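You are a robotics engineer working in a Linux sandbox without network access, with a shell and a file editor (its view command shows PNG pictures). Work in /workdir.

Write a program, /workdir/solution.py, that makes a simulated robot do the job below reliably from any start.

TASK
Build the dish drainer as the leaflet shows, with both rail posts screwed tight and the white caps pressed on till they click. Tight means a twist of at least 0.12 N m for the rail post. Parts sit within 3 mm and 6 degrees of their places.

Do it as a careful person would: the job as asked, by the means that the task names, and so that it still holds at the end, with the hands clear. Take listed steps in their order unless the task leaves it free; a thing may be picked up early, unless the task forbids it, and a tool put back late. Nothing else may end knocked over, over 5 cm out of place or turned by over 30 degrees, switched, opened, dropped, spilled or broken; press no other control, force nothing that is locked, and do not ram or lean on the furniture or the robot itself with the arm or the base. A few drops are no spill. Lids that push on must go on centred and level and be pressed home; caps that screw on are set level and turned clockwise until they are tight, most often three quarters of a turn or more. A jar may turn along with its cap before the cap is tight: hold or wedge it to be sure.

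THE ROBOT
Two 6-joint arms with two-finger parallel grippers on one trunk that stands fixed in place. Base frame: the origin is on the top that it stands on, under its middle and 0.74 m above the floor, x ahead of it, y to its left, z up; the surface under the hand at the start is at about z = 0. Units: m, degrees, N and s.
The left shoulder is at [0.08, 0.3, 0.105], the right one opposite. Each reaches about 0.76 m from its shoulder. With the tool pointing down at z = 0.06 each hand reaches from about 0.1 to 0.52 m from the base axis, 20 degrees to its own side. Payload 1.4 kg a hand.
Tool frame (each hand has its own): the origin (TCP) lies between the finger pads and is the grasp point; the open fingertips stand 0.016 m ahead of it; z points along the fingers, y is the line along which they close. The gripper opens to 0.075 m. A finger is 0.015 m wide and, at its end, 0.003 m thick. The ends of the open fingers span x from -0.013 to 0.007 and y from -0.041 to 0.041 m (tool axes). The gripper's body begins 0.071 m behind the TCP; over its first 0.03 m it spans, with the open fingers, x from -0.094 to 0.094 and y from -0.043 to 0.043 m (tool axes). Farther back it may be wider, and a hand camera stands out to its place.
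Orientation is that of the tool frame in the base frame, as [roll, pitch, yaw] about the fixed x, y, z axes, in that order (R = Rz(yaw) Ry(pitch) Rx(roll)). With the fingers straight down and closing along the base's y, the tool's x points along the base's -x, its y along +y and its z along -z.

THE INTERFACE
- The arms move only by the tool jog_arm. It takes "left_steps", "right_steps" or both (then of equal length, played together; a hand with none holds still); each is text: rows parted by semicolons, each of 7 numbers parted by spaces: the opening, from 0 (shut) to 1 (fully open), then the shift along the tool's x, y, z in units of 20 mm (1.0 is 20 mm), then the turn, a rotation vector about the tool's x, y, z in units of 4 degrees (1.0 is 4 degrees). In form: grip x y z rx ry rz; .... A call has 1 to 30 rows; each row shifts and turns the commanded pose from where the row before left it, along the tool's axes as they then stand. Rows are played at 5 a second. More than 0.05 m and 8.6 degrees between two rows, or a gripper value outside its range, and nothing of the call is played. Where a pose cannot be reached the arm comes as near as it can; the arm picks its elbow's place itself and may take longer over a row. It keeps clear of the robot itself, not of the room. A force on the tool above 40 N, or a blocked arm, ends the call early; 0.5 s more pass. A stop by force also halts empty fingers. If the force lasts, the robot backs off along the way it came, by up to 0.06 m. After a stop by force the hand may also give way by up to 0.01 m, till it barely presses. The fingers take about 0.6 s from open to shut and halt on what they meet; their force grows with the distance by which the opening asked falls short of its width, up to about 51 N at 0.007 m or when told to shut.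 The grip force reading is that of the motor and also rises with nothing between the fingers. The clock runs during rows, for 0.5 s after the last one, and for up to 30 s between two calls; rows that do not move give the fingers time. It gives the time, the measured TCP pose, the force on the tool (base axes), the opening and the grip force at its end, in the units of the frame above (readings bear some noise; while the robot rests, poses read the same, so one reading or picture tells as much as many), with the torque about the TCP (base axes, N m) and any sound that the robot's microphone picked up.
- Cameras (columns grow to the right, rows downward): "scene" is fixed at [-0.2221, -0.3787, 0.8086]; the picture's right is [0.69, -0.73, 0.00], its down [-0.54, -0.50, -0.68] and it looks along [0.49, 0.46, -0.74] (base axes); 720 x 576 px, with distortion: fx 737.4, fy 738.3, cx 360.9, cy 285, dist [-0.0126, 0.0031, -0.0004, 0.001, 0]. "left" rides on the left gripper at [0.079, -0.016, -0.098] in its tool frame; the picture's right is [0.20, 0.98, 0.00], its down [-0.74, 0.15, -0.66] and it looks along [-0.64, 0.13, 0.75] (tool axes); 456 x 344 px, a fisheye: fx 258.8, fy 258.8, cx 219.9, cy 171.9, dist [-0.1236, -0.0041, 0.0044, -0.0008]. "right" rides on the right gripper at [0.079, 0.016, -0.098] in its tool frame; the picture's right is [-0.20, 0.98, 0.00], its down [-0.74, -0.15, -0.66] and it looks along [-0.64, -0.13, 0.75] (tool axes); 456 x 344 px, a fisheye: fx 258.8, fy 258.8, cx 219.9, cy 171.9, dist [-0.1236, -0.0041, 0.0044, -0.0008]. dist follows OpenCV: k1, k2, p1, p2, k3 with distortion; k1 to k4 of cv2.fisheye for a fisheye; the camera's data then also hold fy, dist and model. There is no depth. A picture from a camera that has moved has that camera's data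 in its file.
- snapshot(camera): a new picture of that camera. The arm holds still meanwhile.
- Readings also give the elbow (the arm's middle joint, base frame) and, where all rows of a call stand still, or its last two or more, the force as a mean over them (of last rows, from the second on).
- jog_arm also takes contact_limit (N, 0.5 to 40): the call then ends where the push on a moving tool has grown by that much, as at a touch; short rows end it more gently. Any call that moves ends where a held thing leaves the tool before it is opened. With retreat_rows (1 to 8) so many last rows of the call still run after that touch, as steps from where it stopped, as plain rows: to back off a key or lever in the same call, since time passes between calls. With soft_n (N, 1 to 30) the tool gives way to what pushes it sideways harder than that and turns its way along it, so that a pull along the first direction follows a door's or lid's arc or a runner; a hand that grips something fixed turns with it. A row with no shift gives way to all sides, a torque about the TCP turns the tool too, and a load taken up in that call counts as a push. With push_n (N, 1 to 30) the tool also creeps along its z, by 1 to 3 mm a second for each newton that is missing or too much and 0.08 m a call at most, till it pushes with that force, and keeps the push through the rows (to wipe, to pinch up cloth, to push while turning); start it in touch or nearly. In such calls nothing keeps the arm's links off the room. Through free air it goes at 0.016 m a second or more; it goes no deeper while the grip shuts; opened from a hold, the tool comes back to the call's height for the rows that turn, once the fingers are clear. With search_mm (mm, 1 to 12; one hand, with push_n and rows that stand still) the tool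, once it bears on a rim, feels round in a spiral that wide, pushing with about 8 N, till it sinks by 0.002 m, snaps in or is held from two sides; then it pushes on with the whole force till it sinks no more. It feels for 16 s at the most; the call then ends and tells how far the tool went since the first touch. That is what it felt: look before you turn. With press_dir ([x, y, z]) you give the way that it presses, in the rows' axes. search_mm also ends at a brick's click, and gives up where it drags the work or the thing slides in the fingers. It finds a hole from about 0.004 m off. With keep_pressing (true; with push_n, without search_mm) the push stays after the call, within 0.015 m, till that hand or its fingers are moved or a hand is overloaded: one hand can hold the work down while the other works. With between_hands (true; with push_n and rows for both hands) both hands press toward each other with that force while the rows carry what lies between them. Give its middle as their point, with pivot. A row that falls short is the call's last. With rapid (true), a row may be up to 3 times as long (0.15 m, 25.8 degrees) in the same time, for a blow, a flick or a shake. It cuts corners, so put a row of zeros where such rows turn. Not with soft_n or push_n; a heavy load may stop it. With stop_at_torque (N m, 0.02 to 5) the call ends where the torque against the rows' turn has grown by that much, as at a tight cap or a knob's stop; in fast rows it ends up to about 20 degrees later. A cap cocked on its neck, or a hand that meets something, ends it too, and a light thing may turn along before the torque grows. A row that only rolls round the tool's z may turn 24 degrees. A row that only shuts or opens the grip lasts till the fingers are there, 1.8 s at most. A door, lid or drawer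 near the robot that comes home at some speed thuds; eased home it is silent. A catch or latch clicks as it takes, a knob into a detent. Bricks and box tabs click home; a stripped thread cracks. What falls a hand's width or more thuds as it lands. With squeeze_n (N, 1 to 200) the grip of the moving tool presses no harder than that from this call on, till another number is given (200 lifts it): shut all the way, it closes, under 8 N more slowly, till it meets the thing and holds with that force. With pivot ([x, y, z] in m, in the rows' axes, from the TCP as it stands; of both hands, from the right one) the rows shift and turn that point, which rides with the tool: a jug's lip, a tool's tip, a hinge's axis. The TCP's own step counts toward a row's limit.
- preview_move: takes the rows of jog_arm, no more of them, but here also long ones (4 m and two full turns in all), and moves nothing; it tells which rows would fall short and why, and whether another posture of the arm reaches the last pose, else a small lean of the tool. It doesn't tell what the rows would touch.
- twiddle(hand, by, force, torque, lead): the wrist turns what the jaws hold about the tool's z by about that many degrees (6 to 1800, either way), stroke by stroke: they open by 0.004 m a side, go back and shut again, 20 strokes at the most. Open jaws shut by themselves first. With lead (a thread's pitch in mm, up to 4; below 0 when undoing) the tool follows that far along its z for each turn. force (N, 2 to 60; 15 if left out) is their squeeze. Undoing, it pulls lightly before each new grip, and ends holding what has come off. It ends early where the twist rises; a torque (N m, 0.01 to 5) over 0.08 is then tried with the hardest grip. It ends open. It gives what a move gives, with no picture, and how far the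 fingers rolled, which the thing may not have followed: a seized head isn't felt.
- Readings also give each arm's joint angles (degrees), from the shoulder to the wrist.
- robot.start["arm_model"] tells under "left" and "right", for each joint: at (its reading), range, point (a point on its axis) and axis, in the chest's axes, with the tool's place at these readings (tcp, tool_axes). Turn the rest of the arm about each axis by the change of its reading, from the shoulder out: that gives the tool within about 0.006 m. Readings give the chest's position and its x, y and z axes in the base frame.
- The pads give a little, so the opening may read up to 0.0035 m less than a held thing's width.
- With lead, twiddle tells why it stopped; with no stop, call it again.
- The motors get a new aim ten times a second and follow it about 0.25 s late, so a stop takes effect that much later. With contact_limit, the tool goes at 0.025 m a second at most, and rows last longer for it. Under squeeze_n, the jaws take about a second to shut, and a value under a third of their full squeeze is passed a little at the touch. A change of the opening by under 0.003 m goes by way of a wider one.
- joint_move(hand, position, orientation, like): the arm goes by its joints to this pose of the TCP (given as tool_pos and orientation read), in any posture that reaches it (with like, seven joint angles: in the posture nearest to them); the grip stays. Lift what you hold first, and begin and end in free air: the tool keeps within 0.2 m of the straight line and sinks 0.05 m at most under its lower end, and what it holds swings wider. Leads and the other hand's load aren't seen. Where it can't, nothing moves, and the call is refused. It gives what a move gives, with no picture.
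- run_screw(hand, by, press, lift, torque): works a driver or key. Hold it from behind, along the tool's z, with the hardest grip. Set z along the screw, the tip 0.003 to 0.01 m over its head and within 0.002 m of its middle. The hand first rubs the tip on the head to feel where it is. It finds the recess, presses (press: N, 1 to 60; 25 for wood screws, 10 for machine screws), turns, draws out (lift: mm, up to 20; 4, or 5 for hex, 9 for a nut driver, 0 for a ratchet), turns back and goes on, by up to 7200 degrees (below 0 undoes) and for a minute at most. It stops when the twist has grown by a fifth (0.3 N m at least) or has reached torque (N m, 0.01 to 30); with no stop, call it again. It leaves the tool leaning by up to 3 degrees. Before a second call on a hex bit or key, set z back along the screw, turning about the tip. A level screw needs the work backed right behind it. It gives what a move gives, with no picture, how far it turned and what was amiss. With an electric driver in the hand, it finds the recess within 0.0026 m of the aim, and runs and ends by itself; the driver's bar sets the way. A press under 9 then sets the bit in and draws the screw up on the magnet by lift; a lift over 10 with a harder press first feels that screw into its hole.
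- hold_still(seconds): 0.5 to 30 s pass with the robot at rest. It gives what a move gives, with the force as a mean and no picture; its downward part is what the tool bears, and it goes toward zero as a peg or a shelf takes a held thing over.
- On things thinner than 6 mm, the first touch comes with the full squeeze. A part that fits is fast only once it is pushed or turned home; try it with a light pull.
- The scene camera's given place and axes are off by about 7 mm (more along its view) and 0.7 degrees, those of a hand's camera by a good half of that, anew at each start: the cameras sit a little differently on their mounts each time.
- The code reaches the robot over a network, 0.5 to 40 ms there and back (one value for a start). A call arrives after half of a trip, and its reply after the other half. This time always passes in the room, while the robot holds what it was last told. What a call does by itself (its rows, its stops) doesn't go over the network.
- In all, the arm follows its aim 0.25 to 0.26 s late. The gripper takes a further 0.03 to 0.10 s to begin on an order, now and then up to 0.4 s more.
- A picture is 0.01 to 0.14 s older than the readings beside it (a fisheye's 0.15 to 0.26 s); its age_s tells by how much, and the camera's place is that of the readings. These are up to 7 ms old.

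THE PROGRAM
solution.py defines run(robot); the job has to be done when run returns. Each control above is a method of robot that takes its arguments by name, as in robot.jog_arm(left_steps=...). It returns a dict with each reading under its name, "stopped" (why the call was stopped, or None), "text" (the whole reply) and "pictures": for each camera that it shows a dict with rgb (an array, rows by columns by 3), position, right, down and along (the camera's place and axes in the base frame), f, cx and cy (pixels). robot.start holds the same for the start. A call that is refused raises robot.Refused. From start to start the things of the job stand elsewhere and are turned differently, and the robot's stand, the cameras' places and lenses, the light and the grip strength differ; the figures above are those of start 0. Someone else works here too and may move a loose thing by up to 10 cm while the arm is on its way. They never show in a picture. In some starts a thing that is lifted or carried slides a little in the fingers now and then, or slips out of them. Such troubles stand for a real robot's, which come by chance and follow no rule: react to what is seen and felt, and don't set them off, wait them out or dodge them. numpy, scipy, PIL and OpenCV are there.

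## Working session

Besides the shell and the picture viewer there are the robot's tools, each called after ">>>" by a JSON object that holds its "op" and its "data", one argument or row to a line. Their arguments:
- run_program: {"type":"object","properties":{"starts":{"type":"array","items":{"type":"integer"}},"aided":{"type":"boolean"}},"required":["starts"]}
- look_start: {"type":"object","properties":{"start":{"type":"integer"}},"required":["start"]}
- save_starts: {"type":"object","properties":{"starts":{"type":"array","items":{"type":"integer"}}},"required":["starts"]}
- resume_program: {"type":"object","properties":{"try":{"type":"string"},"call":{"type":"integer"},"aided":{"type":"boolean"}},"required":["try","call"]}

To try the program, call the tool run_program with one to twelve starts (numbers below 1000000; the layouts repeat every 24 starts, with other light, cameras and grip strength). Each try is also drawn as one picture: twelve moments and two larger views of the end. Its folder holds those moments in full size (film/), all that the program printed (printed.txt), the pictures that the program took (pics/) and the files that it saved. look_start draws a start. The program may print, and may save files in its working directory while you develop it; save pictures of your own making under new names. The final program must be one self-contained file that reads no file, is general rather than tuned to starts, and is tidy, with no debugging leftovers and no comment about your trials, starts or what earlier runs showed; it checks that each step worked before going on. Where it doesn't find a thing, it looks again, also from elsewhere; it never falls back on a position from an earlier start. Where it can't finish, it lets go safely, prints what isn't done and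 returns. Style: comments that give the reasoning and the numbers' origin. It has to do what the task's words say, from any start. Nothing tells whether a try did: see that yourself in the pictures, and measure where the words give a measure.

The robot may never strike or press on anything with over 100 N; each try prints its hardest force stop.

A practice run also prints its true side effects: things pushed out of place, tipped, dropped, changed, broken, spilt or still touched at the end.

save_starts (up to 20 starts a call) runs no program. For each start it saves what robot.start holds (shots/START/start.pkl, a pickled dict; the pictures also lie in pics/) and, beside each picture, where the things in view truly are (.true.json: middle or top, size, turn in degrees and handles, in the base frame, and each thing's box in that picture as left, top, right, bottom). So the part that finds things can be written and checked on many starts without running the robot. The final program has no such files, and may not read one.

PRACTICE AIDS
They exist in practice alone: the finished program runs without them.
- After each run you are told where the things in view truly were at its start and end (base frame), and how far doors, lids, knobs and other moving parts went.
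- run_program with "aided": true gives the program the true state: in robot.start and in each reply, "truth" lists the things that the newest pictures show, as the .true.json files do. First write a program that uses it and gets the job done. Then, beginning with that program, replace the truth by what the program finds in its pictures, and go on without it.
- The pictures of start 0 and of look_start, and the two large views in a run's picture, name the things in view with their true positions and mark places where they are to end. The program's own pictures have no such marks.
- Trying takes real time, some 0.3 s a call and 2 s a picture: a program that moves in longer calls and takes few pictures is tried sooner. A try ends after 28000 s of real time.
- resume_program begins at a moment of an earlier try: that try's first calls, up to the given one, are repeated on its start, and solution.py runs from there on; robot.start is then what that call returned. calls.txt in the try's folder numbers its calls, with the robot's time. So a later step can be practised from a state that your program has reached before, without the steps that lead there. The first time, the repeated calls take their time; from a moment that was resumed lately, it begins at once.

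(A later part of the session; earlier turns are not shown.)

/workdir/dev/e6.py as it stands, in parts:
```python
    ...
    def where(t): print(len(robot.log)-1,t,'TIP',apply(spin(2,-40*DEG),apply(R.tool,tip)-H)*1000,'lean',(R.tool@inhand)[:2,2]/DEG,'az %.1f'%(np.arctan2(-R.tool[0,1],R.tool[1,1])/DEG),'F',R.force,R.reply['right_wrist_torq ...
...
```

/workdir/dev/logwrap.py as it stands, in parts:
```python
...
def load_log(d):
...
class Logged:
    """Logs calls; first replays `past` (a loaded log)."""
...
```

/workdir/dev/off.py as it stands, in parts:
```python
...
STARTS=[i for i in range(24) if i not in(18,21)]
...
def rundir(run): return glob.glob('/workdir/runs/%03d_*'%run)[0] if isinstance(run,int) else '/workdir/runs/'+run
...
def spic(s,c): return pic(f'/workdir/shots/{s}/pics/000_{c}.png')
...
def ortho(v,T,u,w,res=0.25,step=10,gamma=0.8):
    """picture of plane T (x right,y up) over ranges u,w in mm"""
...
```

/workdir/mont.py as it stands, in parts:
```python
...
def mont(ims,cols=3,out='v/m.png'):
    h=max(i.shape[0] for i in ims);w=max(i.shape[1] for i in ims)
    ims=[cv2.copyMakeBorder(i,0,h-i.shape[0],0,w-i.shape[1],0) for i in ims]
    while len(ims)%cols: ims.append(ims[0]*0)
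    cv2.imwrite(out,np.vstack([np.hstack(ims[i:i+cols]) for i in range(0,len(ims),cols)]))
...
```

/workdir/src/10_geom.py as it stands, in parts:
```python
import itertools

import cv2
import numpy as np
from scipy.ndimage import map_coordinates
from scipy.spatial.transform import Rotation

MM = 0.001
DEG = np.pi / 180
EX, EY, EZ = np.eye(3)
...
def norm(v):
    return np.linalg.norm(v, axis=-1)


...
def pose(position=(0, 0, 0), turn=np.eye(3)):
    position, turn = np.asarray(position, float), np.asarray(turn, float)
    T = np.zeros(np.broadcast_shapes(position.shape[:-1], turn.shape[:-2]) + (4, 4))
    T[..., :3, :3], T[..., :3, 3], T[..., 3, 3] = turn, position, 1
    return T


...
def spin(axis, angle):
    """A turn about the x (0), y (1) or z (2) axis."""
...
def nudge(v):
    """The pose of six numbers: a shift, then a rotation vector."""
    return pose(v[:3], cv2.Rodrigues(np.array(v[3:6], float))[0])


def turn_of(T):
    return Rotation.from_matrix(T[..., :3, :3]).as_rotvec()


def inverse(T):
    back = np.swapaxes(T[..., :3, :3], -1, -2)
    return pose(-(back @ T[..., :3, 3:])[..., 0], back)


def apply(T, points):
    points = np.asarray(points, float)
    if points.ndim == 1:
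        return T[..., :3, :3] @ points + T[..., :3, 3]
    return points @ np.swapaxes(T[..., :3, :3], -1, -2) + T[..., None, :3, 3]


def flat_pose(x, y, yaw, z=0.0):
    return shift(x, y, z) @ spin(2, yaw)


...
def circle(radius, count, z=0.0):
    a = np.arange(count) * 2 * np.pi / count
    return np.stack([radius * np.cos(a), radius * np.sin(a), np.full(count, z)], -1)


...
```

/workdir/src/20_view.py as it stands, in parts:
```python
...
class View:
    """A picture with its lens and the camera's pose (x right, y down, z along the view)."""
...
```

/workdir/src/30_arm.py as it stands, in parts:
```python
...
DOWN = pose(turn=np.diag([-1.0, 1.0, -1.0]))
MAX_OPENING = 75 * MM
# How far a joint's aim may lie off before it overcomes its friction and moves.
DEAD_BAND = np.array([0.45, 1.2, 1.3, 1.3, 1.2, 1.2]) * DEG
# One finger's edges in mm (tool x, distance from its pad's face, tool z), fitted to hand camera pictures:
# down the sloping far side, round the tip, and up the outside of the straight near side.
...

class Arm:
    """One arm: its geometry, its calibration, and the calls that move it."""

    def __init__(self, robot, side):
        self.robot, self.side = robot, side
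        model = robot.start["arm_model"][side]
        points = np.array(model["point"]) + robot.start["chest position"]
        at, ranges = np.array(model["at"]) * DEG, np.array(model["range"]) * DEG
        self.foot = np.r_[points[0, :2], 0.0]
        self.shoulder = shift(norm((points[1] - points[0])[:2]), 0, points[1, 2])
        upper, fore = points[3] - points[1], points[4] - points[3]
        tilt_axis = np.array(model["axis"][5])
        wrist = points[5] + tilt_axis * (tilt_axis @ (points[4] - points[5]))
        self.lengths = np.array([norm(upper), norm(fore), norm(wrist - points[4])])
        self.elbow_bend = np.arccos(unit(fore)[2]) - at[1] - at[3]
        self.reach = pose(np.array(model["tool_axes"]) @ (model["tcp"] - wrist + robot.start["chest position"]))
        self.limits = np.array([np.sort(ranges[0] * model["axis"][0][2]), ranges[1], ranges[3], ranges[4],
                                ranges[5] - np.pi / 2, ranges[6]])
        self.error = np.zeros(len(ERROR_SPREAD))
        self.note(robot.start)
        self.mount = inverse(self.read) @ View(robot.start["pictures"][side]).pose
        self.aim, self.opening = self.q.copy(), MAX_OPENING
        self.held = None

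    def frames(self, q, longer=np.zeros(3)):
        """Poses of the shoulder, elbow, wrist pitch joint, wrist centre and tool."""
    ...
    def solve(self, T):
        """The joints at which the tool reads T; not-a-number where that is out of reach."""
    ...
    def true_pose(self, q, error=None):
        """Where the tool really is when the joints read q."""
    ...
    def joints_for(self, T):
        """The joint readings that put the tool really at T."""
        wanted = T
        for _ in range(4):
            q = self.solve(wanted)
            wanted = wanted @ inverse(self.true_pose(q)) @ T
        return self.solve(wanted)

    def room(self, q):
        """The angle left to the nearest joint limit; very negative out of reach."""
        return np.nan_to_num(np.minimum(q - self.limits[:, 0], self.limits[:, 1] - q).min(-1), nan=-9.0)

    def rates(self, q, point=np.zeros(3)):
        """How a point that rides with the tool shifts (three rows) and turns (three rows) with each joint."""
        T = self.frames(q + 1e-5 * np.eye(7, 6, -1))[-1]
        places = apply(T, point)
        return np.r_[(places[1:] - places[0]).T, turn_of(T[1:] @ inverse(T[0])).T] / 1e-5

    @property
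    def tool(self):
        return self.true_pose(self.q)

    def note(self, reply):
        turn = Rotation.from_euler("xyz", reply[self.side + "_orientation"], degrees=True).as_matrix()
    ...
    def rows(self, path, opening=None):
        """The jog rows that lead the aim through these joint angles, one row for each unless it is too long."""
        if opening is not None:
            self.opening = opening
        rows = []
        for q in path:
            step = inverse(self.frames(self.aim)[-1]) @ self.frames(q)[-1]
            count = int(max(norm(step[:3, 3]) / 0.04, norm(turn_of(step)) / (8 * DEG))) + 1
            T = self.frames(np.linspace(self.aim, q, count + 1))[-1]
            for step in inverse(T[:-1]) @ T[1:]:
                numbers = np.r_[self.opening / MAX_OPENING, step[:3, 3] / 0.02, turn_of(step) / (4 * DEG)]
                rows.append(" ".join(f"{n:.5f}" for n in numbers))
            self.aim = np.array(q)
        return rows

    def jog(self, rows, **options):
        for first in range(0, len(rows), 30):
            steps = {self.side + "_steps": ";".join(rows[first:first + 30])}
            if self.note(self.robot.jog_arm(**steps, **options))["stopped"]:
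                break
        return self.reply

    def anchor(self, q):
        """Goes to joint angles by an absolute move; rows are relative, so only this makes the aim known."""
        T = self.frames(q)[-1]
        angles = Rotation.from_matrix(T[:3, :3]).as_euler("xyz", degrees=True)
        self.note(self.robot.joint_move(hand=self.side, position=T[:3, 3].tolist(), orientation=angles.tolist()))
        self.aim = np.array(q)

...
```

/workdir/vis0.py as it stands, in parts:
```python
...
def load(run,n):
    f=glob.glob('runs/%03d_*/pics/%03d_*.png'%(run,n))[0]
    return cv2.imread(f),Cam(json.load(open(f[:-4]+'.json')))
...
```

```bash
cd /workdir && cat dev/h.py dev/logwrap.py dev/off.py dev/e4.py dev/e6.py
```

```text
VIEWS={}
def glide(a,q,opening=None,still=3,step=0.03):
    T0,T1=a.frames(a.aim)[-1],a.frames(q)[-1];d=inverse(T0)@T1
    n=int(max(norm(d[:3,3])/step,norm(turn_of(d))/(6*DEG)))+1
    assert a.room(q)>0,(q/DEG)
    return a.jog(a.rows(list(np.linspace(a.aim,q,n+1)[1:])+[q]*still,opening))
def go(a,p,az,pitch,**kw):
    q=a.joints_for(tool_pose(p,az*DEG,(pitch+np.arange(40))*DEG));k=((a.room(q)>2*DEG)&(q[:,2]>25*DEG)).argmax()
    if k: print('pitch +',k,p)
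    return glide(a,q[k],**kw)
def rep(a,t=''): print(len(a.robot.log)-1,t,'tool',a.tool[:3,3]*1000,'aim',a.true_pose(a.aim)[:3,3]*1000,'dq',(a.q-a.aim)/DEG,'F',a.force,a.reply[a.side+'_wrist_torque'],'w',a.width,a.reply['stopped'])
def setup(robot):
    arms=[Arm(robot,h) for h in('left','right')];L,R=arms
    for a in arms:
        print(a.find_mount(robot.start['pictures'][a.side]))
        go(a,a.tool[:3,3]+[0,0,0.04],0,5,still=0)
        go(a,a.tool[:3,3]+[0,0,0.06],0,20,still=0)
    cal=None
    for a,P in((L,[((.36,.2,.2),-20,15),((.33,.1,.13),10,0),((.36,0.02,.18),20,22),((.3,.16,.12),-50,10),((.43,.2,.12),-20,20),((.43,.03,.12),-20,25)]),(R,[((.25,-.1,.23),50,20),((.28,.02,.15),40,10),((.35,0.06,.2),70,25),((.33,.08,.17),10,20),((.42,.02,.18),40,25)])):
        a.anchor(a.aim)
        for p,az,pi in P:
            go(a,p,az,pi,opening=0.03);v=a.look();T,n=match_holes(v)
            if cal is None: cal=Calibration(arms,flat_pose(.385,.076,-91*DEG));cal.doubt[-3:,-3:]=np.diag([1e-4,1e-4,.3*DEG])**2
            T,info,hits=fit_board(v,T if n>=8 else cal.board);T=cal.update(v,T,info);print(n,hits.mean(),cal.surprise,(inverse(cal.board)@T)[:3,3]*1000)
            VIEWS.setdefault('board',[]).append(v)
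        if a is L: go(L,(.33,.15,.18),-20,15,still=0);go(L,(.3,.3,.2),0,15,still=0)
    return L,R,cal
BAND=np.array([.32,.8,.95,.7,.6,.5])*DEG
def follow(a,path,opening=None,still=1,**kw):
    """friction feed-forward"""
    last=a.q;lag=np.clip(a.aim-a.q,-1.5*BAND,1.5*BAND);aims=[]
    for q in path:
        assert a.room(q)>0,q/DEG
        mv=np.abs(q-last)>0.12*DEG;lag=np.where(mv,np.sign(q-last)*BAND+getattr(a,'bias',0),lag);last=np.where(mv,q,last);aims.append(q+lag)
    return a.jog(a.rows(aims+aims[-1:]*still,opening),**kw)
def line(a,T,step=0.02,**kw):
    T0=a.tool;d=inverse(T0)@T;v=np.r_[d[:3,3],turn_of(d)];n=int(max(norm(v[:3])/step,norm(v[3:])/(5*DEG)))+1
    return follow(a,a.joints_for(np.array([T0@nudge(v*(k+1)/n) for k in range(n)])),**kw)
def settle(a,T,point=np.zeros(3),tol=0.5*MM,n=5):
    a.bias=np.zeros(6);es=[]
    for i in range(n):
        q=a.joints_for(T);q0=a.q
        line(a,T)
        e=apply(a.tool,point)-apply(T,point);es.append(e*1000)
        if norm(e[:2])<tol and abs(e[2])<1.5*MM: break
        s=np.sign(q-a.q);stuck=s==np.sign(q-q0)
        a.bias=np.where(stuck&(np.abs(q-q0)>.12*DEG),a.aim-a.q-s*BAND,0)
    a.bias=np.zeros(6);print('  settle',*es)
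def grip(a,o,**kw): return a.jog(a.rows([a.aim]*2,o),**kw)
def extra(r): return {k:v for k,v in r.items() if k not in('text','pictures','truth','clock') and not any(k.endswith(s) for s in('tool_pos','orientation','ft_force','torque','gripper_width','gripper_force','joint angles','elbow','position','axes','mean force')) and v is not None}
def setupL(robot):
    arms=[Arm(robot,h) for h in('left','right')];a=L=arms[0]
    print(a.find_mount(robot.start['pictures'][a.side]))
    go(a,a.tool[:3,3]+[0,0,0.04],0,5,still=0);go(a,a.tool[:3,3]+[0,0,0.06],0,20,still=0);a.anchor(a.aim)
    cal=Calibration(arms,flat_pose(.385,.076,-91*DEG));cal.doubt[-3:,-3:]=np.diag([1e-4,1e-4,.3*DEG])**2
    for p,az,pi in [((.36,.2,.2),-20,15),((.33,.1,.13),10,0),((.3,.16,.12),-50,10),((.43,.2,.12),-20,30)]:
        go(a,p,az,pi,opening=0.03);sight(a,cal,True)
    return L,cal
def sight(a,cal,match=False,empty=range(13)):
    v=a.look();T,n=match_holes(v) if match else (None,0)
    T,info,hits=fit_board(v,T if n>=8 else cal.board,empty);T=cal.update(v,T,info);print(len(a.robot.log)-1,'sight',n,round(hits.mean(),2),round(cal.surprise,1),(inverse(cal.board)@T)[:3,3]*1000,cal.state[-3:]*[1000,1000,1/DEG])
    VIEWS.setdefault('board',[]).append(v);v.board=T
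    return T
KP=np.array([80,80,80,10,10,10.])
def lean_on(a,q,point,F,M=(0,0,0)): return q+a.rates(q,point).T@np.r_[F,M]/KP
def fit_rod(v,P,r,low,high,piv,ends=(True,False),reaches=(8,5,3,2,1.5)):
    piv=shift(z=piv);mv=lambda x:P@piv@nudge(np.r_[x,0])@inverse(piv)
    x,info,hits=fit_edges(v,lambda x:rod_outline(v.eye,mv(x),r,low,high,ends),[1e-3,1e-3,3e-4,3*DEG,3*DEG],None,reaches)
    print('   rod',x[:3]*1000,x[3:]/DEG,hits.mean());return mv(x)


import pickle, time, sys, os, glob, json, traceback
np.set_printoptions(precision=2, suppress=True, linewidth=200)
RESUME = None
def load_log(d):
    out = []
    with open(d + '/log.pkl', 'rb') as f:
        try:
            while True: out.append(pickle.load(f))
        except EOFError: pass
    if isinstance(out[0], list):
        out = out[0]; fs = sorted(glob.glob(d + '/pics/*.png'), key=lambda f: int(os.path.basename(f).split('_')[0]))
        def P(f): return dict(json.load(open(f[:-4] + '.json')), rgb=np.fromfile(f, np.uint8))
        out[0][2]['pictures'] = {f.split('_')[-1][:-4]: P(f) for f in fs[:3]}; fs = fs[3:]
        for e in out:
            if e[0] == 'snapshot': e[2]['pictures'] = {e[1]['camera']: P(fs.pop(0))}
    return out
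def pack(r): return dict(r, pictures={k: dict(p, rgb=cv2.imencode('.png', np.asarray(p['rgb'])[..., ::-1])[1]) for k, p in r.get('pictures', {}).items()})
def unpack(r): return dict(r, pictures={k: dict(p, rgb=cv2.imdecode(p['rgb'], 1)[..., ::-1].copy()) for k, p in r.get('pictures', {}).items()})
class End(BaseException): pass
class Logged:
    """Logs calls; first replays `past` (a loaded log)."""
    def __init__(s, robot, past=()):
        s.r = robot; s.past = past; s.log = []; s.f = open('log.pkl', 'wb') if robot else None
        s.Refused = robot.Refused if robot else type('Refused', (Exception,), {})
        s.start = unpack(past[0][2]) if past else robot.start
        s.add(past[0] if past else ('start', {}, pack(robot.start)))
    def add(s, e):
        s.log.append(e)
        if s.f: pickle.dump(e, s.f); s.f.flush()
    def __getattr__(s, name):
        if name.startswith('__'): raise AttributeError(name)
        def call(**kw):
            if len(s.log) < len(s.past):
                e = s.past[len(s.log)]; assert e[0] == name, (len(s.log), e[0], name); s.add(e)
                if isinstance(e[2], str): raise s.Refused(e[2])
                if len(s.log) == len(s.past): print('--- live from here')
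                return unpack(e[2])
            if not s.r: raise End()
            t = time.time()
            try: r = getattr(s.r, name)(**kw)
            except s.Refused as e:
                s.add((name, kw, str(e))); raise
            s.add((name, kw, dict(pack(r), real=time.time() - t)))
            return r
        return call
def run(robot):
    out = sys.stdout; sys.stdout = open('out.txt', 'w', buffering=1); t = time.time()
    try: main(Logged(robot, load_log('/workdir/runs/' + RESUME[0])[:RESUME[1] + 1] if RESUME else ()))
    except Exception: traceback.print_exc(file=sys.stdout); raise
    finally: print('real', round(time.time() - t), 'cpu', round(time.process_time())); sys.stdout.close(); sys.stdout = out
import glob,json,pickle,sys,os,time
sys.path.insert(0,'/workdir')
for _f in sorted(glob.glob('/workdir/src/*.py')): exec(compile(open(_f).read(),_f,'exec'))
from mont import mont
np.set_printoptions(precision=2,suppress=True,linewidth=200)
STARTS=[i for i in range(24) if i not in(18,21)]
def pic(f):
    d=json.load(open(f[:-4]+'.json'));d['rgb']=cv2.imread(f)[...,::-1].copy();return d
def rundir(run): return glob.glob('/workdir/runs/%03d_*'%run)[0] if isinstance(run,int) else '/workdir/runs/'+run
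def rpic(run,n): return pic(glob.glob(rundir(run)+'/pics/%03d_*.png'%n)[0])
def spic(s,c): return pic(f'/workdir/shots/{s}/pics/000_{c}.png')
def show(v,sets=(),sc=2,box=None,gamma=1,text=None):
    im=(255*(np.clip(v.rgb[...,::-1],0,255)/255)**gamma).astype(np.uint8);o=np.zeros(2)
    if box is not None:
        x0,y0,x1,y1=[int(b) for b in box];im=cv2.copyMakeBorder(im,300,300,300,300,0)[y0+300:y1+300,x0+300:x1+300];o=np.array([x0,y0])
    im=cv2.resize(im,None,fx=sc,fy=sc,interpolation=cv2.INTER_CUBIC)
    for pts,col in zip(sets,[(0,255,0),(0,0,255),(255,255,0),(255,0,255),(0,255,255),(255,0,0)]*9):
        for p in np.reshape(pts,(-1,2)):
            if np.all(np.abs(p)<3000): cv2.circle(im,tuple(int(round(c*16)) for c in((p-o+.5)*sc-.5)),16,col,-1,cv2.LINE_AA,4)
    if v.fisheye: im=im[::-1,::-1].copy()
    if text: cv2.putText(im,str(text),(3,14),0,0.5,(0,255,255),1)
    return im
exec(open('/workdir/dev/logwrap.py').read())
def Replay(run,upto=10**9): return Logged(None,load_log(rundir(run))[:upto+1])
def v8():
    V=pickle.load(open('/workdir/dev/v8.pkl','rb'));out={}
    for k,vs in V.items():
        for i,d in enumerate(vs):
            P=d['pose'];v=View(dict(rgb=d['rgb'],f=d['f'][0],fy=d['f'][1],cx=d['c'][0],cy=d['c'][1],model='fisheye',dist=d['dist'],right=P[:3,0],down=P[:3,1],along=P[:3,2],position=P[:3,3]));v.open=d['open'];out[k+str(i)]=v
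    return out
def ortho(v,T,u,w,res=0.25,step=10,gamma=0.8):
    """picture of plane T (x right,y up) over ranges u,w in mm"""
    us=np.arange(u[0],u[1],res);ws=np.arange(w[1],w[0],-res)
    P=np.stack(np.broadcast_arrays(us[None],ws[:,None],0.),-1)*MM
    px=v.project(apply(T,P.reshape(-1,3))).reshape(len(ws),len(us),2).astype(np.float32)
    im=cv2.remap(v.rgb,px[...,0],px[...,1],cv2.INTER_CUBIC)[...,::-1];im=(255*(np.clip(im,0,255)/255)**gamma).astype(np.uint8).copy()
    if step:
        for a in range(int(np.ceil(u[0]/step))*step,int(u[1]),step):
            x=int(round((a-u[0])/res))
            if (a//step)%2==0: cv2.putText(im,str(a),(x-8,10),0,0.35,(0,255,255),1)
            for b in range(int(np.ceil(w[0]/step))*step,int(w[1]),step):
                y=int(round((w[1]-b)/res));cv2.circle(im,(x,y),1,(255,255,0),-1)
                if (b//step)%2==0: cv2.putText(im,str(b),(0,y+4),0,0.35,(0,255,255),1)
    return im
def replay_views(run,*files,quiet=True):
    import io,contextlib
    for f in files: exec(compile(open('/workdir/dev/'+f).read(),f,'exec'),globals())
    ALL=[];_l=Arm.look
    def lk(s,*a,**k): v=_l(s,*a,**k);v.call=len(s.robot.log)-1;ALL.append(v);return v
    Arm.look=lk
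    with contextlib.redirect_stdout(io.StringIO() if quiet else sys.stdout):
        try: main(Replay(run))
        except (End,AssertionError): pass
    Arm.look=_l
    return ALL
def side(v,p,u,w,res,step=10):
    d=p-v.eye;az=np.arctan2(d[1],d[0])
    return ortho(v,flat_pose(p[0],p[1],az-np.pi/2,p[2])@spin(0,np.pi/2),u,w,res,step)
RESUME=('010_start0',25)
def main(robot):
    L,cal=setupL(robot)
    go(L,(.3,.26,.15),10,20,opening=.04)
    peg=flat_pose(.260,.326,0,.006);G=tool_pose(apply(peg,np.array([0,0,.080])),10*DEG,30*DEG)
    line(L,shift(z=.05)@G,still=3);L.look();settle(L,G,tol=1*MM);L.look();grip(L,0);rep(L,'gripped');inhand=inverse(L.tool)@peg;tip=inhand[:3,3].copy();print('tip',tip*1000);tip[1]=0
    L.look();line(L,shift(z=.03)@G,step=.006,still=0);line(L,shift(z=.11)@G,still=3);rep(L,'lifted');L.look()
    def over(B,k,dx,dy,dz,tilt=0):
        T=tool_pose((0,0,0),-20*DEG,(30-tilt)*DEG);T[:3,3]=apply(B,HOLES[k])+apply(spin(2,-20*DEG),np.array([dx,dy,dz])*MM)-T[:3,:3]@tip;return T
    def where(t): print(len(robot.log)-1,t,'TIP',apply(spin(2,20*DEG),apply(L.tool,tip)-apply(B,HOLES[1]))*1000,'tilt %.1f'%(30-np.arccos(-L.tool[2,2])/DEG),'F',L.force,'dq',(L.q-L.aim)/DEG,L.reply.get('sound'))
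    line(L,over(cal.board,1,0,0,80),still=0);line(L,over(cal.board,1,0,0,10),still=3);B=sight(L,cal)
    tip=tip+np.array([0,0,.8])*MM
    def play(P,still=1): L.jog(L.rows(list(L.joints_for(np.array([over(B,1,*p) for p in P+P[-1:]*still])))))
    for tilt,dy in((12,0),(12,2),(-12,0),(-12,-2)):
        s=np.sign(tilt)
        line(L,over(B,1,-2.5*s,dy,5,tilt));where(('start',tilt,dy))
        line(L,over(B,1,-2.5*s,dy,-3,tilt),step=.003);where('down')
        play([(x*s,dy,-10,tilt) for x in(0,2,4,6,8,10)]);where('drag');L.look()
        play([(8*s,dy+w,-12,tilt*f) for f,w in zip((.8,.6,.4,.2,0,0),(4,-4,4,-4,4,0))]);where('upright')
        play([(0,dy,z,0) for z in(-15,-20,-25)]);where('push');L.look()
        play([(0,0,z,0) for z in(-10,0,10,20)]);where('up')
RESUME=('013_start0',155)
def more(robot,L,R,cal,inhand,B):
    v=VIEWS['board'][-1];inhand[1,3]=0
    inhand=inverse(R.tool)@fit_rod(v,R.tool@inhand,.011,0,.07,.095);tip=apply(inhand,np.array([0,0,-.013]));H=apply(B,HOLES[14])
    pit=np.arctan2(-inhand[0,2],-inhand[2,2])/DEG;print('tip',tip*1000,pit)
    def over(dx,dy,dz,tilt=0,az=40):
        T=tool_pose((0,0,0),az*DEG,(pit-tilt)*DEG);T[:3,3]=H+apply(spin(2,az*DEG),np.array([dx,dy,dz])*MM)-T[:3,:3]@tip;return T
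    for az in range(-60,130,20): print(az,R.joints_for(over(0,0,0,0,az))/DEG)
    def where(t): print(len(robot.log)-1,t,'TIP',apply(spin(2,-40*DEG),apply(R.tool,tip)-H)*1000,'lean',(R.tool@inhand)[:2,2]/DEG,'az %.1f'%(np.arctan2(-R.tool[0,1],R.tool[1,1])/DEG),'F',R.force,R.reply['right_wrist_torque'],'dq',(R.q-R.aim)/DEG,R.width,[(k,x) for k,x in extra(R.reply).items() if 'allow' not in k])
    def play(P,still=1,F=0,o=None): R.jog(R.rows([lean_on(R,q,tip,-F*EZ) for q in R.joints_for(np.array([over(*p) for p in P+P[-1:]*still]))],o))
    tilt,dy,s=-12,0,-1
    line(R,over(-2.5*s,dy,5,tilt));line(R,over(-2.5*s,dy,4,tilt));where(('start',tilt,dy))
    line(R,over(-2.5*s,dy,-3,tilt),step=.003,still=2);where('down');R.look()
    play([(x*s,dy,-10,tilt) for x in(0,3,6,9)]);where('drag');R.look()
    play([(8*s,dy+w,-12,tilt*f) for f,w in zip((.8,.6,.4,.2,0,0),(4,-4,4,-4,4,0))]);where('upright');R.look()
    play([(0,0,-8)],2,F=6);where('push');R.look()
    if (apply(R.tool,tip)-H)[2]>-.0025: return
    az=40
    for k in range(8):
        z=(apply(R.tool,tip)-H)[2]*1000
        play([(0,0,z,0,a) for a in np.arange(az,-21,-6)],1,F=6);where('turned');R.look()
        play([(0,0,z,0,-20)],1,o=.045);play([(0,0,z,0,a) for a in np.arange(-20,71,7.5)],0);az=70;line(R,over(0,0,z,0,az));where('back');R.look();grip(R,0)
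    for k,sq in enumerate([12]*8+[8,20,30,50]):
        z=-8
        if k: grip(R,0,squeeze_n=sq)
        else: grip(R,.03);line(R,over(0,0,z,0,az));grip(R,0,squeeze_n=sq)
        play([(3,0,z,0,a) for a in np.arange(az,24,-7.5)],0,F=2);where(('half',sq,R.reply['right_gripper_force']))
        play([(3,0,z,0,a) for a in np.arange(25,-21,-7.5)],0,F=2);where('turned')
        play([(0,0,z,0,-20)],1,o=.035);play([(0,0,z,0,a) for a in np.arange(-20,71,7.5)],0);line(R,over(0,0,z,0,az));v=R.look()
        T,_,h=fit_board(v,B);B=T;H=apply(T,HOLES[14])
        x,_,h=fit_edges(v,lambda x:rod_outline(v.eye,T@pose(HOLES[14]+x),.005,.12,.136,(False,True)),[.0005,.0005,.005],None)
        print('   top',136+x[2]*1000,h.mean(),'board',T[:2,3]*1000,yaw_of(T)/DEG)
```

View /workdir/start0/pics/000_scene.png

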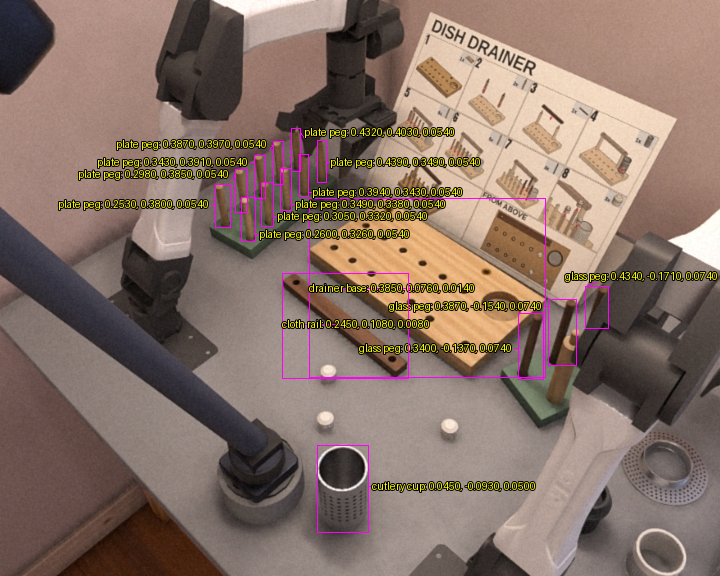

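```bash
cd /workdir && cat mont.py && ls shots/1/pics && python3 - <<'E'
import json,glob
for f in glob.glob('shots/1/pics/*.true.json'):
    print(f);print(open(f).read()[:700])
E
python3 - <<'E'
exec(open('/workdir/dev/off.py').read())
def truth(s):
    out={}
    for f in glob.glob(f'/workdir/shots/{s}/pics/*.true.json'):
        d=json.load(open(f))
        for t in (d if isinstance(d,list) else d.get('things',[])):
            out[(t.get('name'),tuple(t.get('middle',t.get('top',()))))]=t
    return list(out.values())
print(truth(1)[:2])
E
```

```text
import cv2,sys,glob,numpy as np,os
def mont(ims,cols=3,out='v/m.png'):
    h=max(i.shape[0] for i in ims);w=max(i.shape[1] for i in ims)
    ims=[cv2.copyMakeBorder(i,0,h-i.shape[0],0,w-i.shape[1],0) for i in ims]
    while len(ims)%cols: ims.append(ims[0]*0)
    cv2.imwrite(out,np.vstack([np.hstack(ims[i:i+cols]) for i in range(0,len(ims),cols)]))
if __name__=='__main__':
    run=glob.glob('runs/%03d_*'%int(sys.argv[1]))[0]; sc=float(sys.argv[2]); cols=int(sys.argv[3])
    ims=[]
    for a in sys.argv[4:]:
        if '-' in a: lo,hi=map(int,a.split('-'))
        else: lo=hi=int(a)
        for f in sorted(glob.glob(run+'/pics/*.png')):
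            n=int(os.path.basename(f).split('_')[0])
            if lo<=n<=hi:
                im=cv2.imread(f)
                if 'scene' in f: im=cv2.resize(im,(430,344),interpolation=cv2.INTER_AREA) if sc<1.6 else cv2.resize(im,None,fx=0.6*sc,fy=0.6*sc)
                else: im=im[::-1,::-1]
                if not('scene' in f and sc>=1.6): im=cv2.resize(im,None,fx=sc,fy=sc,interpolation=cv2.INTER_CUBIC if sc>1 else cv2.INTER_AREA)
                cv2.putText(im,os.path.basename(f)[:-4],(3,14),0,0.5,(0,255,255),1)
                ims.append(im)
    mont(ims,cols)
000_left.json
000_left.png
000_left.true.json
000_right.json
000_right.png
000_right.true.json
000_scene.json
000_scene.png
000_scene.true.json
shots/1/pics/000_scene.true.json
{"time_s": 0.0, "things": [{"name": "drainer base", "centre": [0.372, 0.199, 0.014], "size": [0.32, 0.17, 0.028], "yaw": -85.0, "tilt": 0, "foot_top_z": [0.0, 0.028], "box": [277, 269, 451, 359]}, {"name": "plate peg", "centre": [0.248, 0.473, 0.054], "size": [0.012, 0.012, 0.095], "yaw": -89.0, "tilt": 0, "foot_top_z": [0.006, 0.101]}, {"name": "plate peg", "centre": [0.293, 0.474, 0.054], "size": [0.012, 0.012, 0.095], "yaw": -89.0, "tilt": 0, "foot_top_z": [0.006, 0.101]}, {"name": "plate peg", "centre": [0.338, 0.475, 0.054], "size": [0.012, 0.012, 0.095], "yaw": -89.0, "tilt": 0, "foot_top_z": [0.006, 0.101], "box": [256, 239, 262, 254]}, {"name": "plate peg", "centre": [0.383, 0.476, 0
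shots/1/pics/000_right.true.json
{"time_s": 0.0, "things": [{"name": "drainer base", "centre": [0.372, 0.199, 0.014], "size": [0.32, 0.17, 0.028], "yaw": -85.0, "tilt": 0, "foot_top_z": [0.0, 0.028], "box": [435, 59, 464, 131]}, {"name": "plate peg", "centre": [0.248, 0.473, 0.054], "size": [0.012, 0.012, 0.095], "yaw": -89.0, "tilt": 0, "foot_top_z": [0.006, 0.101]}, {"name": "plate peg", "centre": [0.293, 0.474, 0.054], "size": [0.012, 0.012, 0.095], "yaw": -89.0, "tilt": 0, "foot_top_z": [0.006, 0.101]}, {"name": "plate peg", "centre": [0.338, 0.475, 0.054], "size": [0.012, 0.012, 0.095], "yaw": -89.0, "tilt": 0, "foot_top_z": [0.006, 0.101]}, {"name": "plate peg", "centre": [0.383, 0.476, 0.054], "size": [0.012, 0.012, 
shots/1/pics/000_left.true.json
{"time_s": 0.0, "things": [{"name": "drainer base", "centre": [0.372, 0.199, 0.014], "size": [0.32, 0.17, 0.028], "yaw": -85.0, "tilt": 0, "foot_top_z": [0.0, 0.028], "box": [-23, -50, 366, 166]}, {"name": "plate peg", "centre": [0.248, 0.473, 0.054], "size": [0.012, 0.012, 0.095], "yaw": -89.0, "tilt": 0, "foot_top_z": [0.006, 0.101], "box": [409, 25, 451, 72]}, {"name": "plate peg", "centre": [0.293, 0.474, 0.054], "size": [0.012, 0.012, 0.095], "yaw": -89.0, "tilt": 0, "foot_top_z": [0.006, 0.101], "box": [408, 69, 458, 116]}, {"name": "plate peg", "centre": [0.338, 0.475, 0.054], "size": [0.012, 0.012, 0.095], "yaw": -89.0, "tilt": 0, "foot_top_z": [0.006, 0.101], "box": [399, 99, 443, 1
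[{'name': 'drainer base', 'centre': [0.372, 0.199, 0.014], 'size': [0.32, 0.17, 0.028], 'yaw': -85.0, 'tilt': 0, 'foot_top_z': [0.0, 0.028], 'box': [-23, -50, 366, 166]}, {'name': 'plate peg', 'centre': [0.429, 0.423, 0.054], 'size': [0.012, 0.012, 0.095], 'yaw': -89.0, 'tilt': 0, 'foot_top_z': [0.006, 0.101], 'box': [330, 153, 369, 221]}]
```

```bash
cd /workdir && cat >> dev/off.py <<'E'
def truth(s):
    out={}
    for f in glob.glob(f'/workdir/shots/{s}/pics/*.true.json'):
        for t in json.load(open(f))['things']: out[(t['name'],tuple(t.get('centre',())))]=t
    return list(out.values())
E
python3 - <<'E'
exec(open('/workdir/dev/off.py').read())
ims=[]
for s in STARTS:
    v=View(spic(s,'scene'))
    im=ortho(v,spin(2,-np.pi/2),(-600,450),(-100,650),res=2.7,step=0)
    for t in truth(s):
        c=np.array(t['centre']);T=flat_pose(c[0],c[1],t.get('yaw',0)*DEG)
        P=apply(T,np.array([(1,1,0),(-1,1,0),(-1,-1,0),(1,-1,0)])*np.array(t['size'])/2)*1000
        px=np.stack([(-P[:,1]+600)/2.7,(650-P[:,0])/2.7],-1).astype(np.int32)
        cv2.polylines(im,[px],True,(255,255,0),1)
    for p in((0,0),(60,300),(60,-300)): cv2.circle(im,(int((-p[1]+600)/2.7),int((650-p[0])/2.7)),15,(0,0,255),1)
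    cv2.putText(im,str(s),(3,18),0,0.7,(0,255,255),2);ims.append(im)
mont(ims,5)
E
```

```text
(no output)
```

View /workdir/v/m.png

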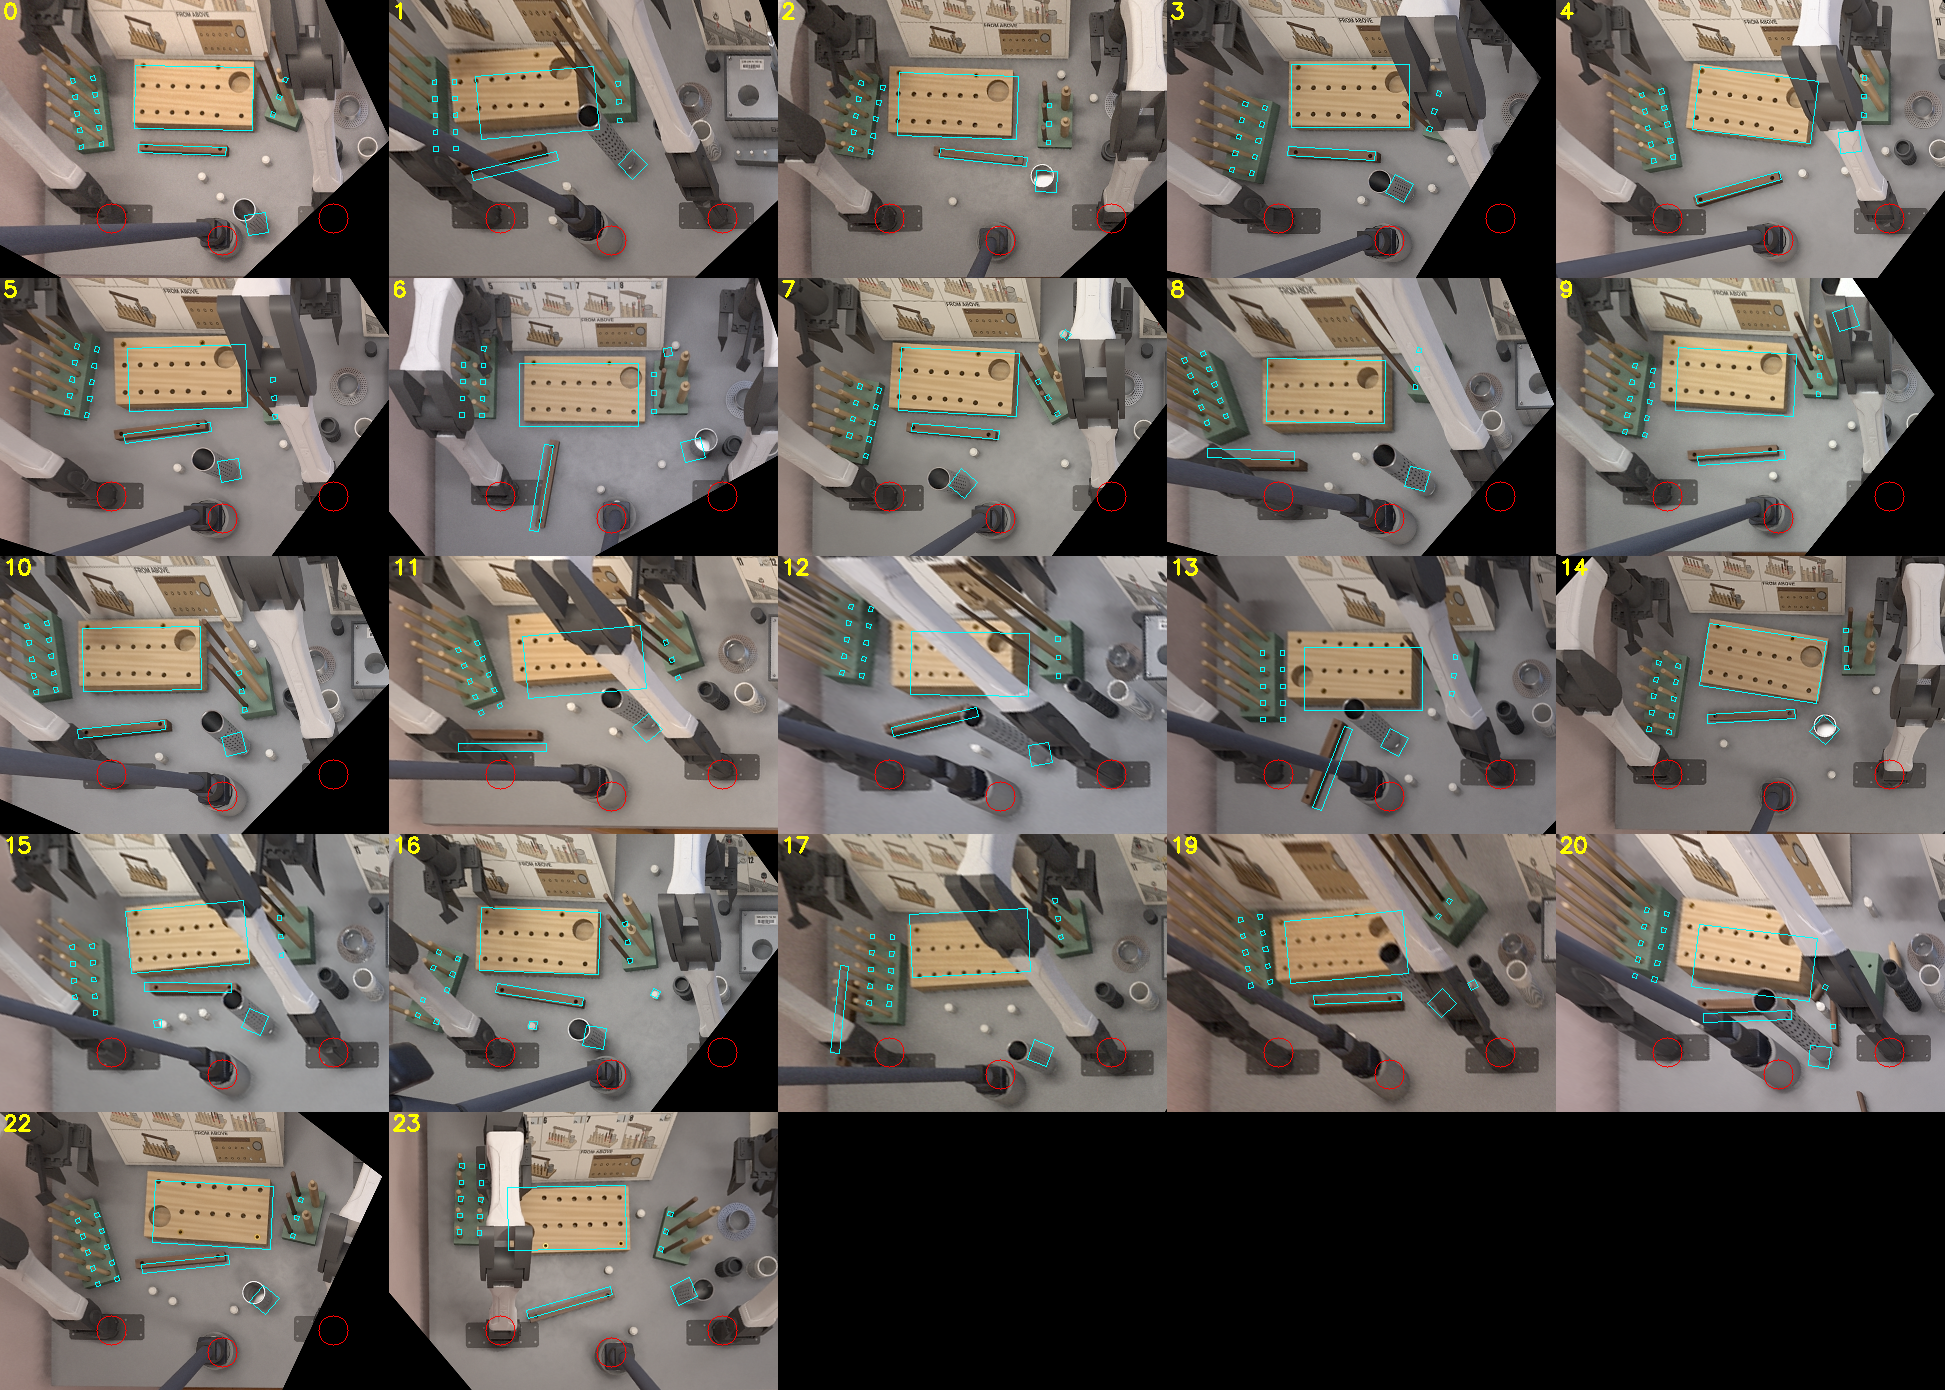

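```bash
cd /workdir && cat > /tmp/a.py <<'E'
exec(open('/workdir/dev/off.py').read())
import re
X=[]
for run in range(5,16):
    try: log=load_log(rundir(run))
    except Exception as e: print(run,'nolog');continue
    r=Logged(None,log);arms={h:Arm(r,h) for h in('left','right')};aim={h:None for h in arms}
    for i,(n,kw,rep) in enumerate(log[1:],1):
        if isinstance(rep,str): print(run,i,n,rep[:150]);continue
        if n=='joint_move':
            aim[kw['hand']]=pose(kw['position'],Rotation.from_euler('xyz',kw['orientation'],degrees=True).as_matrix())
        if n=='jog_arm':
            for h,a in arms.items():
                if h+'_steps' in kw:
                    a.note(rep)
                    if any('out of reach' in k for k in rep):
                        print(run,i,h,'GUARD',a.q/DEG,a.read[:3,3]);aim[h]=None
                    if aim[h] is None: continue
                    qs=[a.solve(aim[h])]
                    for row in kw[h+'_steps'].split(';'):
                        v=np.array(row.split(),float);aim[h]=aim[h]@nudge(np.r_[v[1:4]*.02,v[4:]*4*DEG]);qs.append(a.solve(aim[h]))
                    if len(qs)>5 and run in(8,15) and a.width>.028:
                        d=np.diff(qs,axis=0);st=(np.abs(d[::-1]).max(1)>1e-4).argmax()
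                        X.append((st,d[-1-st]/DEG,(qs[-1]-a.q)/DEG))
print(arms['left'].limits/DEG, arms['left'].lengths, arms['left'].elbow_bend/DEG, arms['left'].reach[:3,3])
for st in (0,1,3):
    for j in range(6):
        D=np.array([(x[1][j],x[2][j]) for x in X if x[0]==st and abs(x[1][j])>.5])
        if len(D)>3: print(st,j,len(D),'v',np.abs(D[:,0]).mean().round(1),'lag',(D[:,1]*np.sign(D[:,0])).mean().round(2),np.polyfit(np.abs(D[:,0]),D[:,1]*np.sign(D[:,0]),1))
E
python3 /tmp/a.py
```

```text
Traceback (most recent call last):
  File "/tmp/a.py", line 7, in <module>
    r=Logged(None,log);arms={h:Arm(r,h) for h in('left','right')};aim={h:None for h in arms}
                               ~~~^^^^^
  File "/workdir/src/30_arm.py", line 43, in __init__
    model = robot.start["arm_model"][side]
            ~~~~~~~~~~~^^^^^^^^^^^^^
KeyError: 'arm_model'
```

```bash
cd /workdir && sed -i "s/for run in range(5,16):/for run in range(7,16):/; s/    r=Logged(None,log);arms/    if 'arm_model' not in log[0][2]: continue\n    r=Logged(None,log);arms/" /tmp/a.py && python3 /tmp/a.py
```

```text
8 75 left GUARD [-50.99 -38.24 153.9   25.91   0.59   2.89] [0.2  0.13 0.04]
8 76 left GUARD [-51.02 -38.25 153.92  25.9    0.61   2.91] [0.2  0.13 0.04]
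8 77 left GUARD [-50.99 -38.27 153.95  25.89   0.6    2.89] [0.2  0.13 0.04]
8 78 left GUARD [-51.02 -38.29 153.98  25.88   0.61   2.92] [0.2  0.13 0.04]
8 79 left GUARD [-51.   -38.3  154.01  25.86   0.6    2.9 ] [0.2  0.13 0.04]
8 80 left GUARD [-51.02 -38.17 153.92  25.92   0.6    2.92] [0.2  0.13 0.04]
[[-173.  148.]
 [ -88.  118.]
 [   2.  175.]
 [ -88.   88.]
 [ -88.   88.]
 [-118.  118.]] [0.26 0.25 0.07] -13.752222948528786 [ 0.04 -0.    0.17]
0 0 5 v 3.2 lag 0.08 [-0.18  0.68]
0 1 6 v 3.8 lag 0.59 [0.11 0.17]
0 2 6 v 3.1 lag 1.22 [0.14 0.78]
0 3 6 v 2.4 lag 1.01 [0.29 0.34]
0 5 6 v 1.8 lag 1.11 [0.52 0.17]
3 0 33 v 2.7 lag 0.21 [-0.05  0.34]
3 1 32 v 2.2 lag 0.75 [-0.01  0.76]
3 2 32 v 2.8 lag 0.89 [-0.02  0.94]
3 3 23 v 2.1 lag 0.64 [0.06 0.52]
3 4 29 v 2.1 lag 0.74 [0.07 0.59]
3 5 39 v 4.7 lag 0.68 [0.01 0.65]
```

```bash
cd /workdir && python3 - <<'E'
import re
p='src/10_geom.py';s=open(p).read()
s=s.replace("import itertools\n\n","").replace("from scipy.ndimage import map_coordinates\n","from scipy.ndimage import distance_transform_edt, map_coordinates\nfrom scipy.sparse.csgraph import dijkstra\n")
open(p,'w').write(s)
p='src/30_arm.py';s=open(p).read()
s=s.replace('''# How far a joint's aim may lie off before it overcomes its friction and moves.
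DEAD_BAND = np.array([0.45, 1.2, 1.3, 1.3, 1.2, 1.2]) * DEG
''','''# Each joint is a spring toward its aim (N m per radian). Friction holds it back by a fixed angle, and damping
# by a share of what it covers in a row. All three come from comparing aims with readings.
STIFFNESS = np.array([80, 80, 80, 10, 10, 10.0])
FRICTION = np.array([0.32, 0.8, 0.95, 0.7, 0.6, 0.5]) * DEG
LAG = np.array([0.3, 0.3, 0.3, 0.75, 0.75, 0.75])
''')
s=s.replace('''class Arm:
''','''def finger_balls():
    """Balls (x, distance from the pad's face, z, radius) that cover one finger, a wedge that thickens upward."""
    levels = [(13, -6, 2.5), (6, -11, 2.5), (-2, -18, 2.7), (-10, -25, 3.3), (-19, -33, 4.7), (-30, -44, 7),
              (-43, -56, 10), (-58, -94, 13)]
    return np.array([(x, r, z, r) for z, far, r in levels
                     for x in np.linspace(far + r, 7 - r, int((7 - far - 2 * r) / max(1.8 * r, 8.5)) + 2)]) * MM


FINGER_BALLS = finger_balls()
# The rest of the hand in mm, measured in pictures of it: body, motor, cable box and the camera's stalk.
HAND_BALLS = np.array([(x, y, -74, 17) for x in (-79, -55, -32, -8) for y in (-28, 0, 28)]
                      + [(-44, 0, z, 34) for z in (-110, -145, -180)] + [(-84, 0, -98, 18)]
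                      + [(x, 0, -120, 12) for x in (0, 20, 40, 60)]) * MM


class Setback(Exception):
    """A step did not work out; the caller may look again and retry."""


class Arm:
''')
s=s.replace('''        self.held = None

''','''        self.held, self.anchored = None, False

''')
s=s.replace('''        return np.nan_to_num(np.minimum(q - self.limits[:, 0], self.limits[:, 1] - q).min(-1), nan=-9.0)
''','''        return np.nan_to_num(np.minimum(q - self.limits[:, 0], self.limits[:, 1] - q).min(-1), nan=-9.0)

    def balls(self, q, opening):
        """Centres and radii of balls that cover the arm; those of the links come first."""
        shoulder, elbow, knuckle, wrist, _ = self.frames(q + self.error[:6])
        fingers = FINGER_BALLS + [0, opening / 2, 0, 0]
        camera = np.r_[apply(self.mount, -0.017 * EZ), 0.024]
        hand = np.r_[[camera], HAND_BALLS, fingers, fingers * [1, -1, 1, 1]]
        links = [apply(shoulder, np.outer([0.2], EZ)), apply(elbow, np.outer(np.linspace(0, self.lengths[1], 6), EZ)),
                 apply(wrist, np.outer([0.04, 0.075], EX))]
        return (np.concatenate(links + [apply(self.true_pose(q), hand[:, :3])], -2),
                np.r_[[LINK_RADIUS] * 7, 0.036, 0.036, hand[:, 3]])
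''')
s=s.replace('''                                ranges[5] - np.pi / 2, ranges[6]])
''','''                                ranges[5] - np.pi / 2, ranges[6]])
        # Rows are poses, so keep off the straight elbow and the sideways wrist, where poses leave joints open.
        self.limits[2, 0], self.limits[4] = 12 * DEG - self.elbow_bend, (-70 * DEG, 70 * DEG)
''')
s=s.replace("MAX_OPENING = 75 * MM\n","MAX_OPENING = 75 * MM\nLINK_RADIUS, LINK_BALLS = 45 * MM, 9\n")
s=s.replace('''    def anchor(self, q):
''','''    def aims(self, path):
        """The aims that make the joints themselves follow the path: ahead of it by their friction and lag."""
        last, ahead, aims = self.q, np.clip(self.aim - self.q, -1.5 * FRICTION, 1.5 * FRICTION), []
        for q, following in zip(path, np.r_[path[1:], path[-1:]]):
            moves = np.abs(q - last) > 0.12 * DEG
            ahead, last = np.where(moves, np.sign(q - last) * FRICTION, ahead), np.where(moves, q, last)
            aims.append(q + ahead + LAG * (following - q))
        return aims

    def move(self, aims, opening=None, still=0, **options):
        """Plays aims and some rows of rest. After a stop the aim is no longer known."""
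        if self.room(np.array(aims)).min() < -1 * DEG:
            raise Setback(f"the {self.side} hand cannot reach there")
        reply = self.jog(self.rows(list(aims) + [aims[-1]] * still, opening), **options)
        if reply["stopped"] or "out of reach" in reply["text"]:
            self.aim, self.anchored = self.q.copy(), False
            raise Setback(f"the {self.side} arm was held up ({reply['stopped'] or 'out of reach'})")
        return reply

    def line(self, T, step=0.02, **options):
        """Goes straight to a true tool pose, by so much in a row."""
        start = self.tool
        way = np.r_[apply(inverse(start), T[:3, 3]), turn_of(inverse(start) @ T)]
        count = int(max(norm(way[:3]) / step, norm(way[3:]) / (5 * DEG))) + 1
        path = self.joints_for(np.array([start @ nudge(way * (k + 1) / count) for k in range(count)]))
        return self.move(self.aims(path), **options)

    def anchor(self, q):
''')
s=s.replace('''        self.aim = np.array(q)

    def view''','''        self.aim, self.anchored = np.array(q), True

    def view''')
open(p,'w').write(s)
E
python3 - <<'E'
exec(open('/workdir/dev/off.py').read())
log=load_log(rundir(8));print(log[75][2]['text']);print([k for k in log[75][2]])
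log=load_log(rundir(15));print(log[-2][2]['text'])
E
```

```text
clock: 109.0
left_tool_pos: [0.197, 0.1299, 0.0446]
left_orientation: [-178.3, 38.4, 132.7]
left_ft_force: [0.1, 0.0, 1.8]
left_wrist_torque: [0.06, -0.01, 0.01]
left_gripper_width: 0.0
left_gripper_force: 35.8
left_joint angles: [51.0, -38.2, 0.0, 153.9, 25.8, 90.6, 2.9]
left_elbow: [-0.03, 0.411, 0.3128]
left hand out of reach, approached as far as the arm can: row 1 (row 1: the arm would meet the robot's body; short by 0.004 m and 0.0 degrees)
right_tool_pos: [0.2517, -0.2528, 0.1781]
right_orientation: [-178.8, 7.8, -163.4]
right_ft_force: [-0.1, 0.4, -1.1]
right_wrist_torque: [-0.03, -0.05, -0.02]
right_gripper_width: 0.0751
right_gripper_force: 0.2
right_joint angles: [15.1, -12.4, 0.0, 102.6, 82.0, 91.0, -1.5]
right_elbow: [0.0241, -0.3101, 0.363]
left joints allow a turn about the tool's z of: [130.0, -130.0]
chest position: [0.0, -0.0001, 0.1048]
chest axes: [[1.0, 0.0, 0.0], [0.0, 1.0, 0.0], [0.0, 0.0, 1.0]]
['stopped', 'text', 'clock', 'left_tool_pos', 'left_orientation', 'left_ft_force', 'left_wrist_torque', 'left_gripper_width', 'left_gripper_force', 'left_joint angles', 'left_elbow', 'left hand out of reach, approached as far as the arm can', 'right_tool_pos', 'right_orientation', 'right_ft_force', 'right_wrist_torque', 'right_gripper_width', 'right_gripper_force', 'right_joint angles', 'right_elbow', "left joints allow a turn about the tool's z of", 'chest position', 'chest axes', 'truth']
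taken
```

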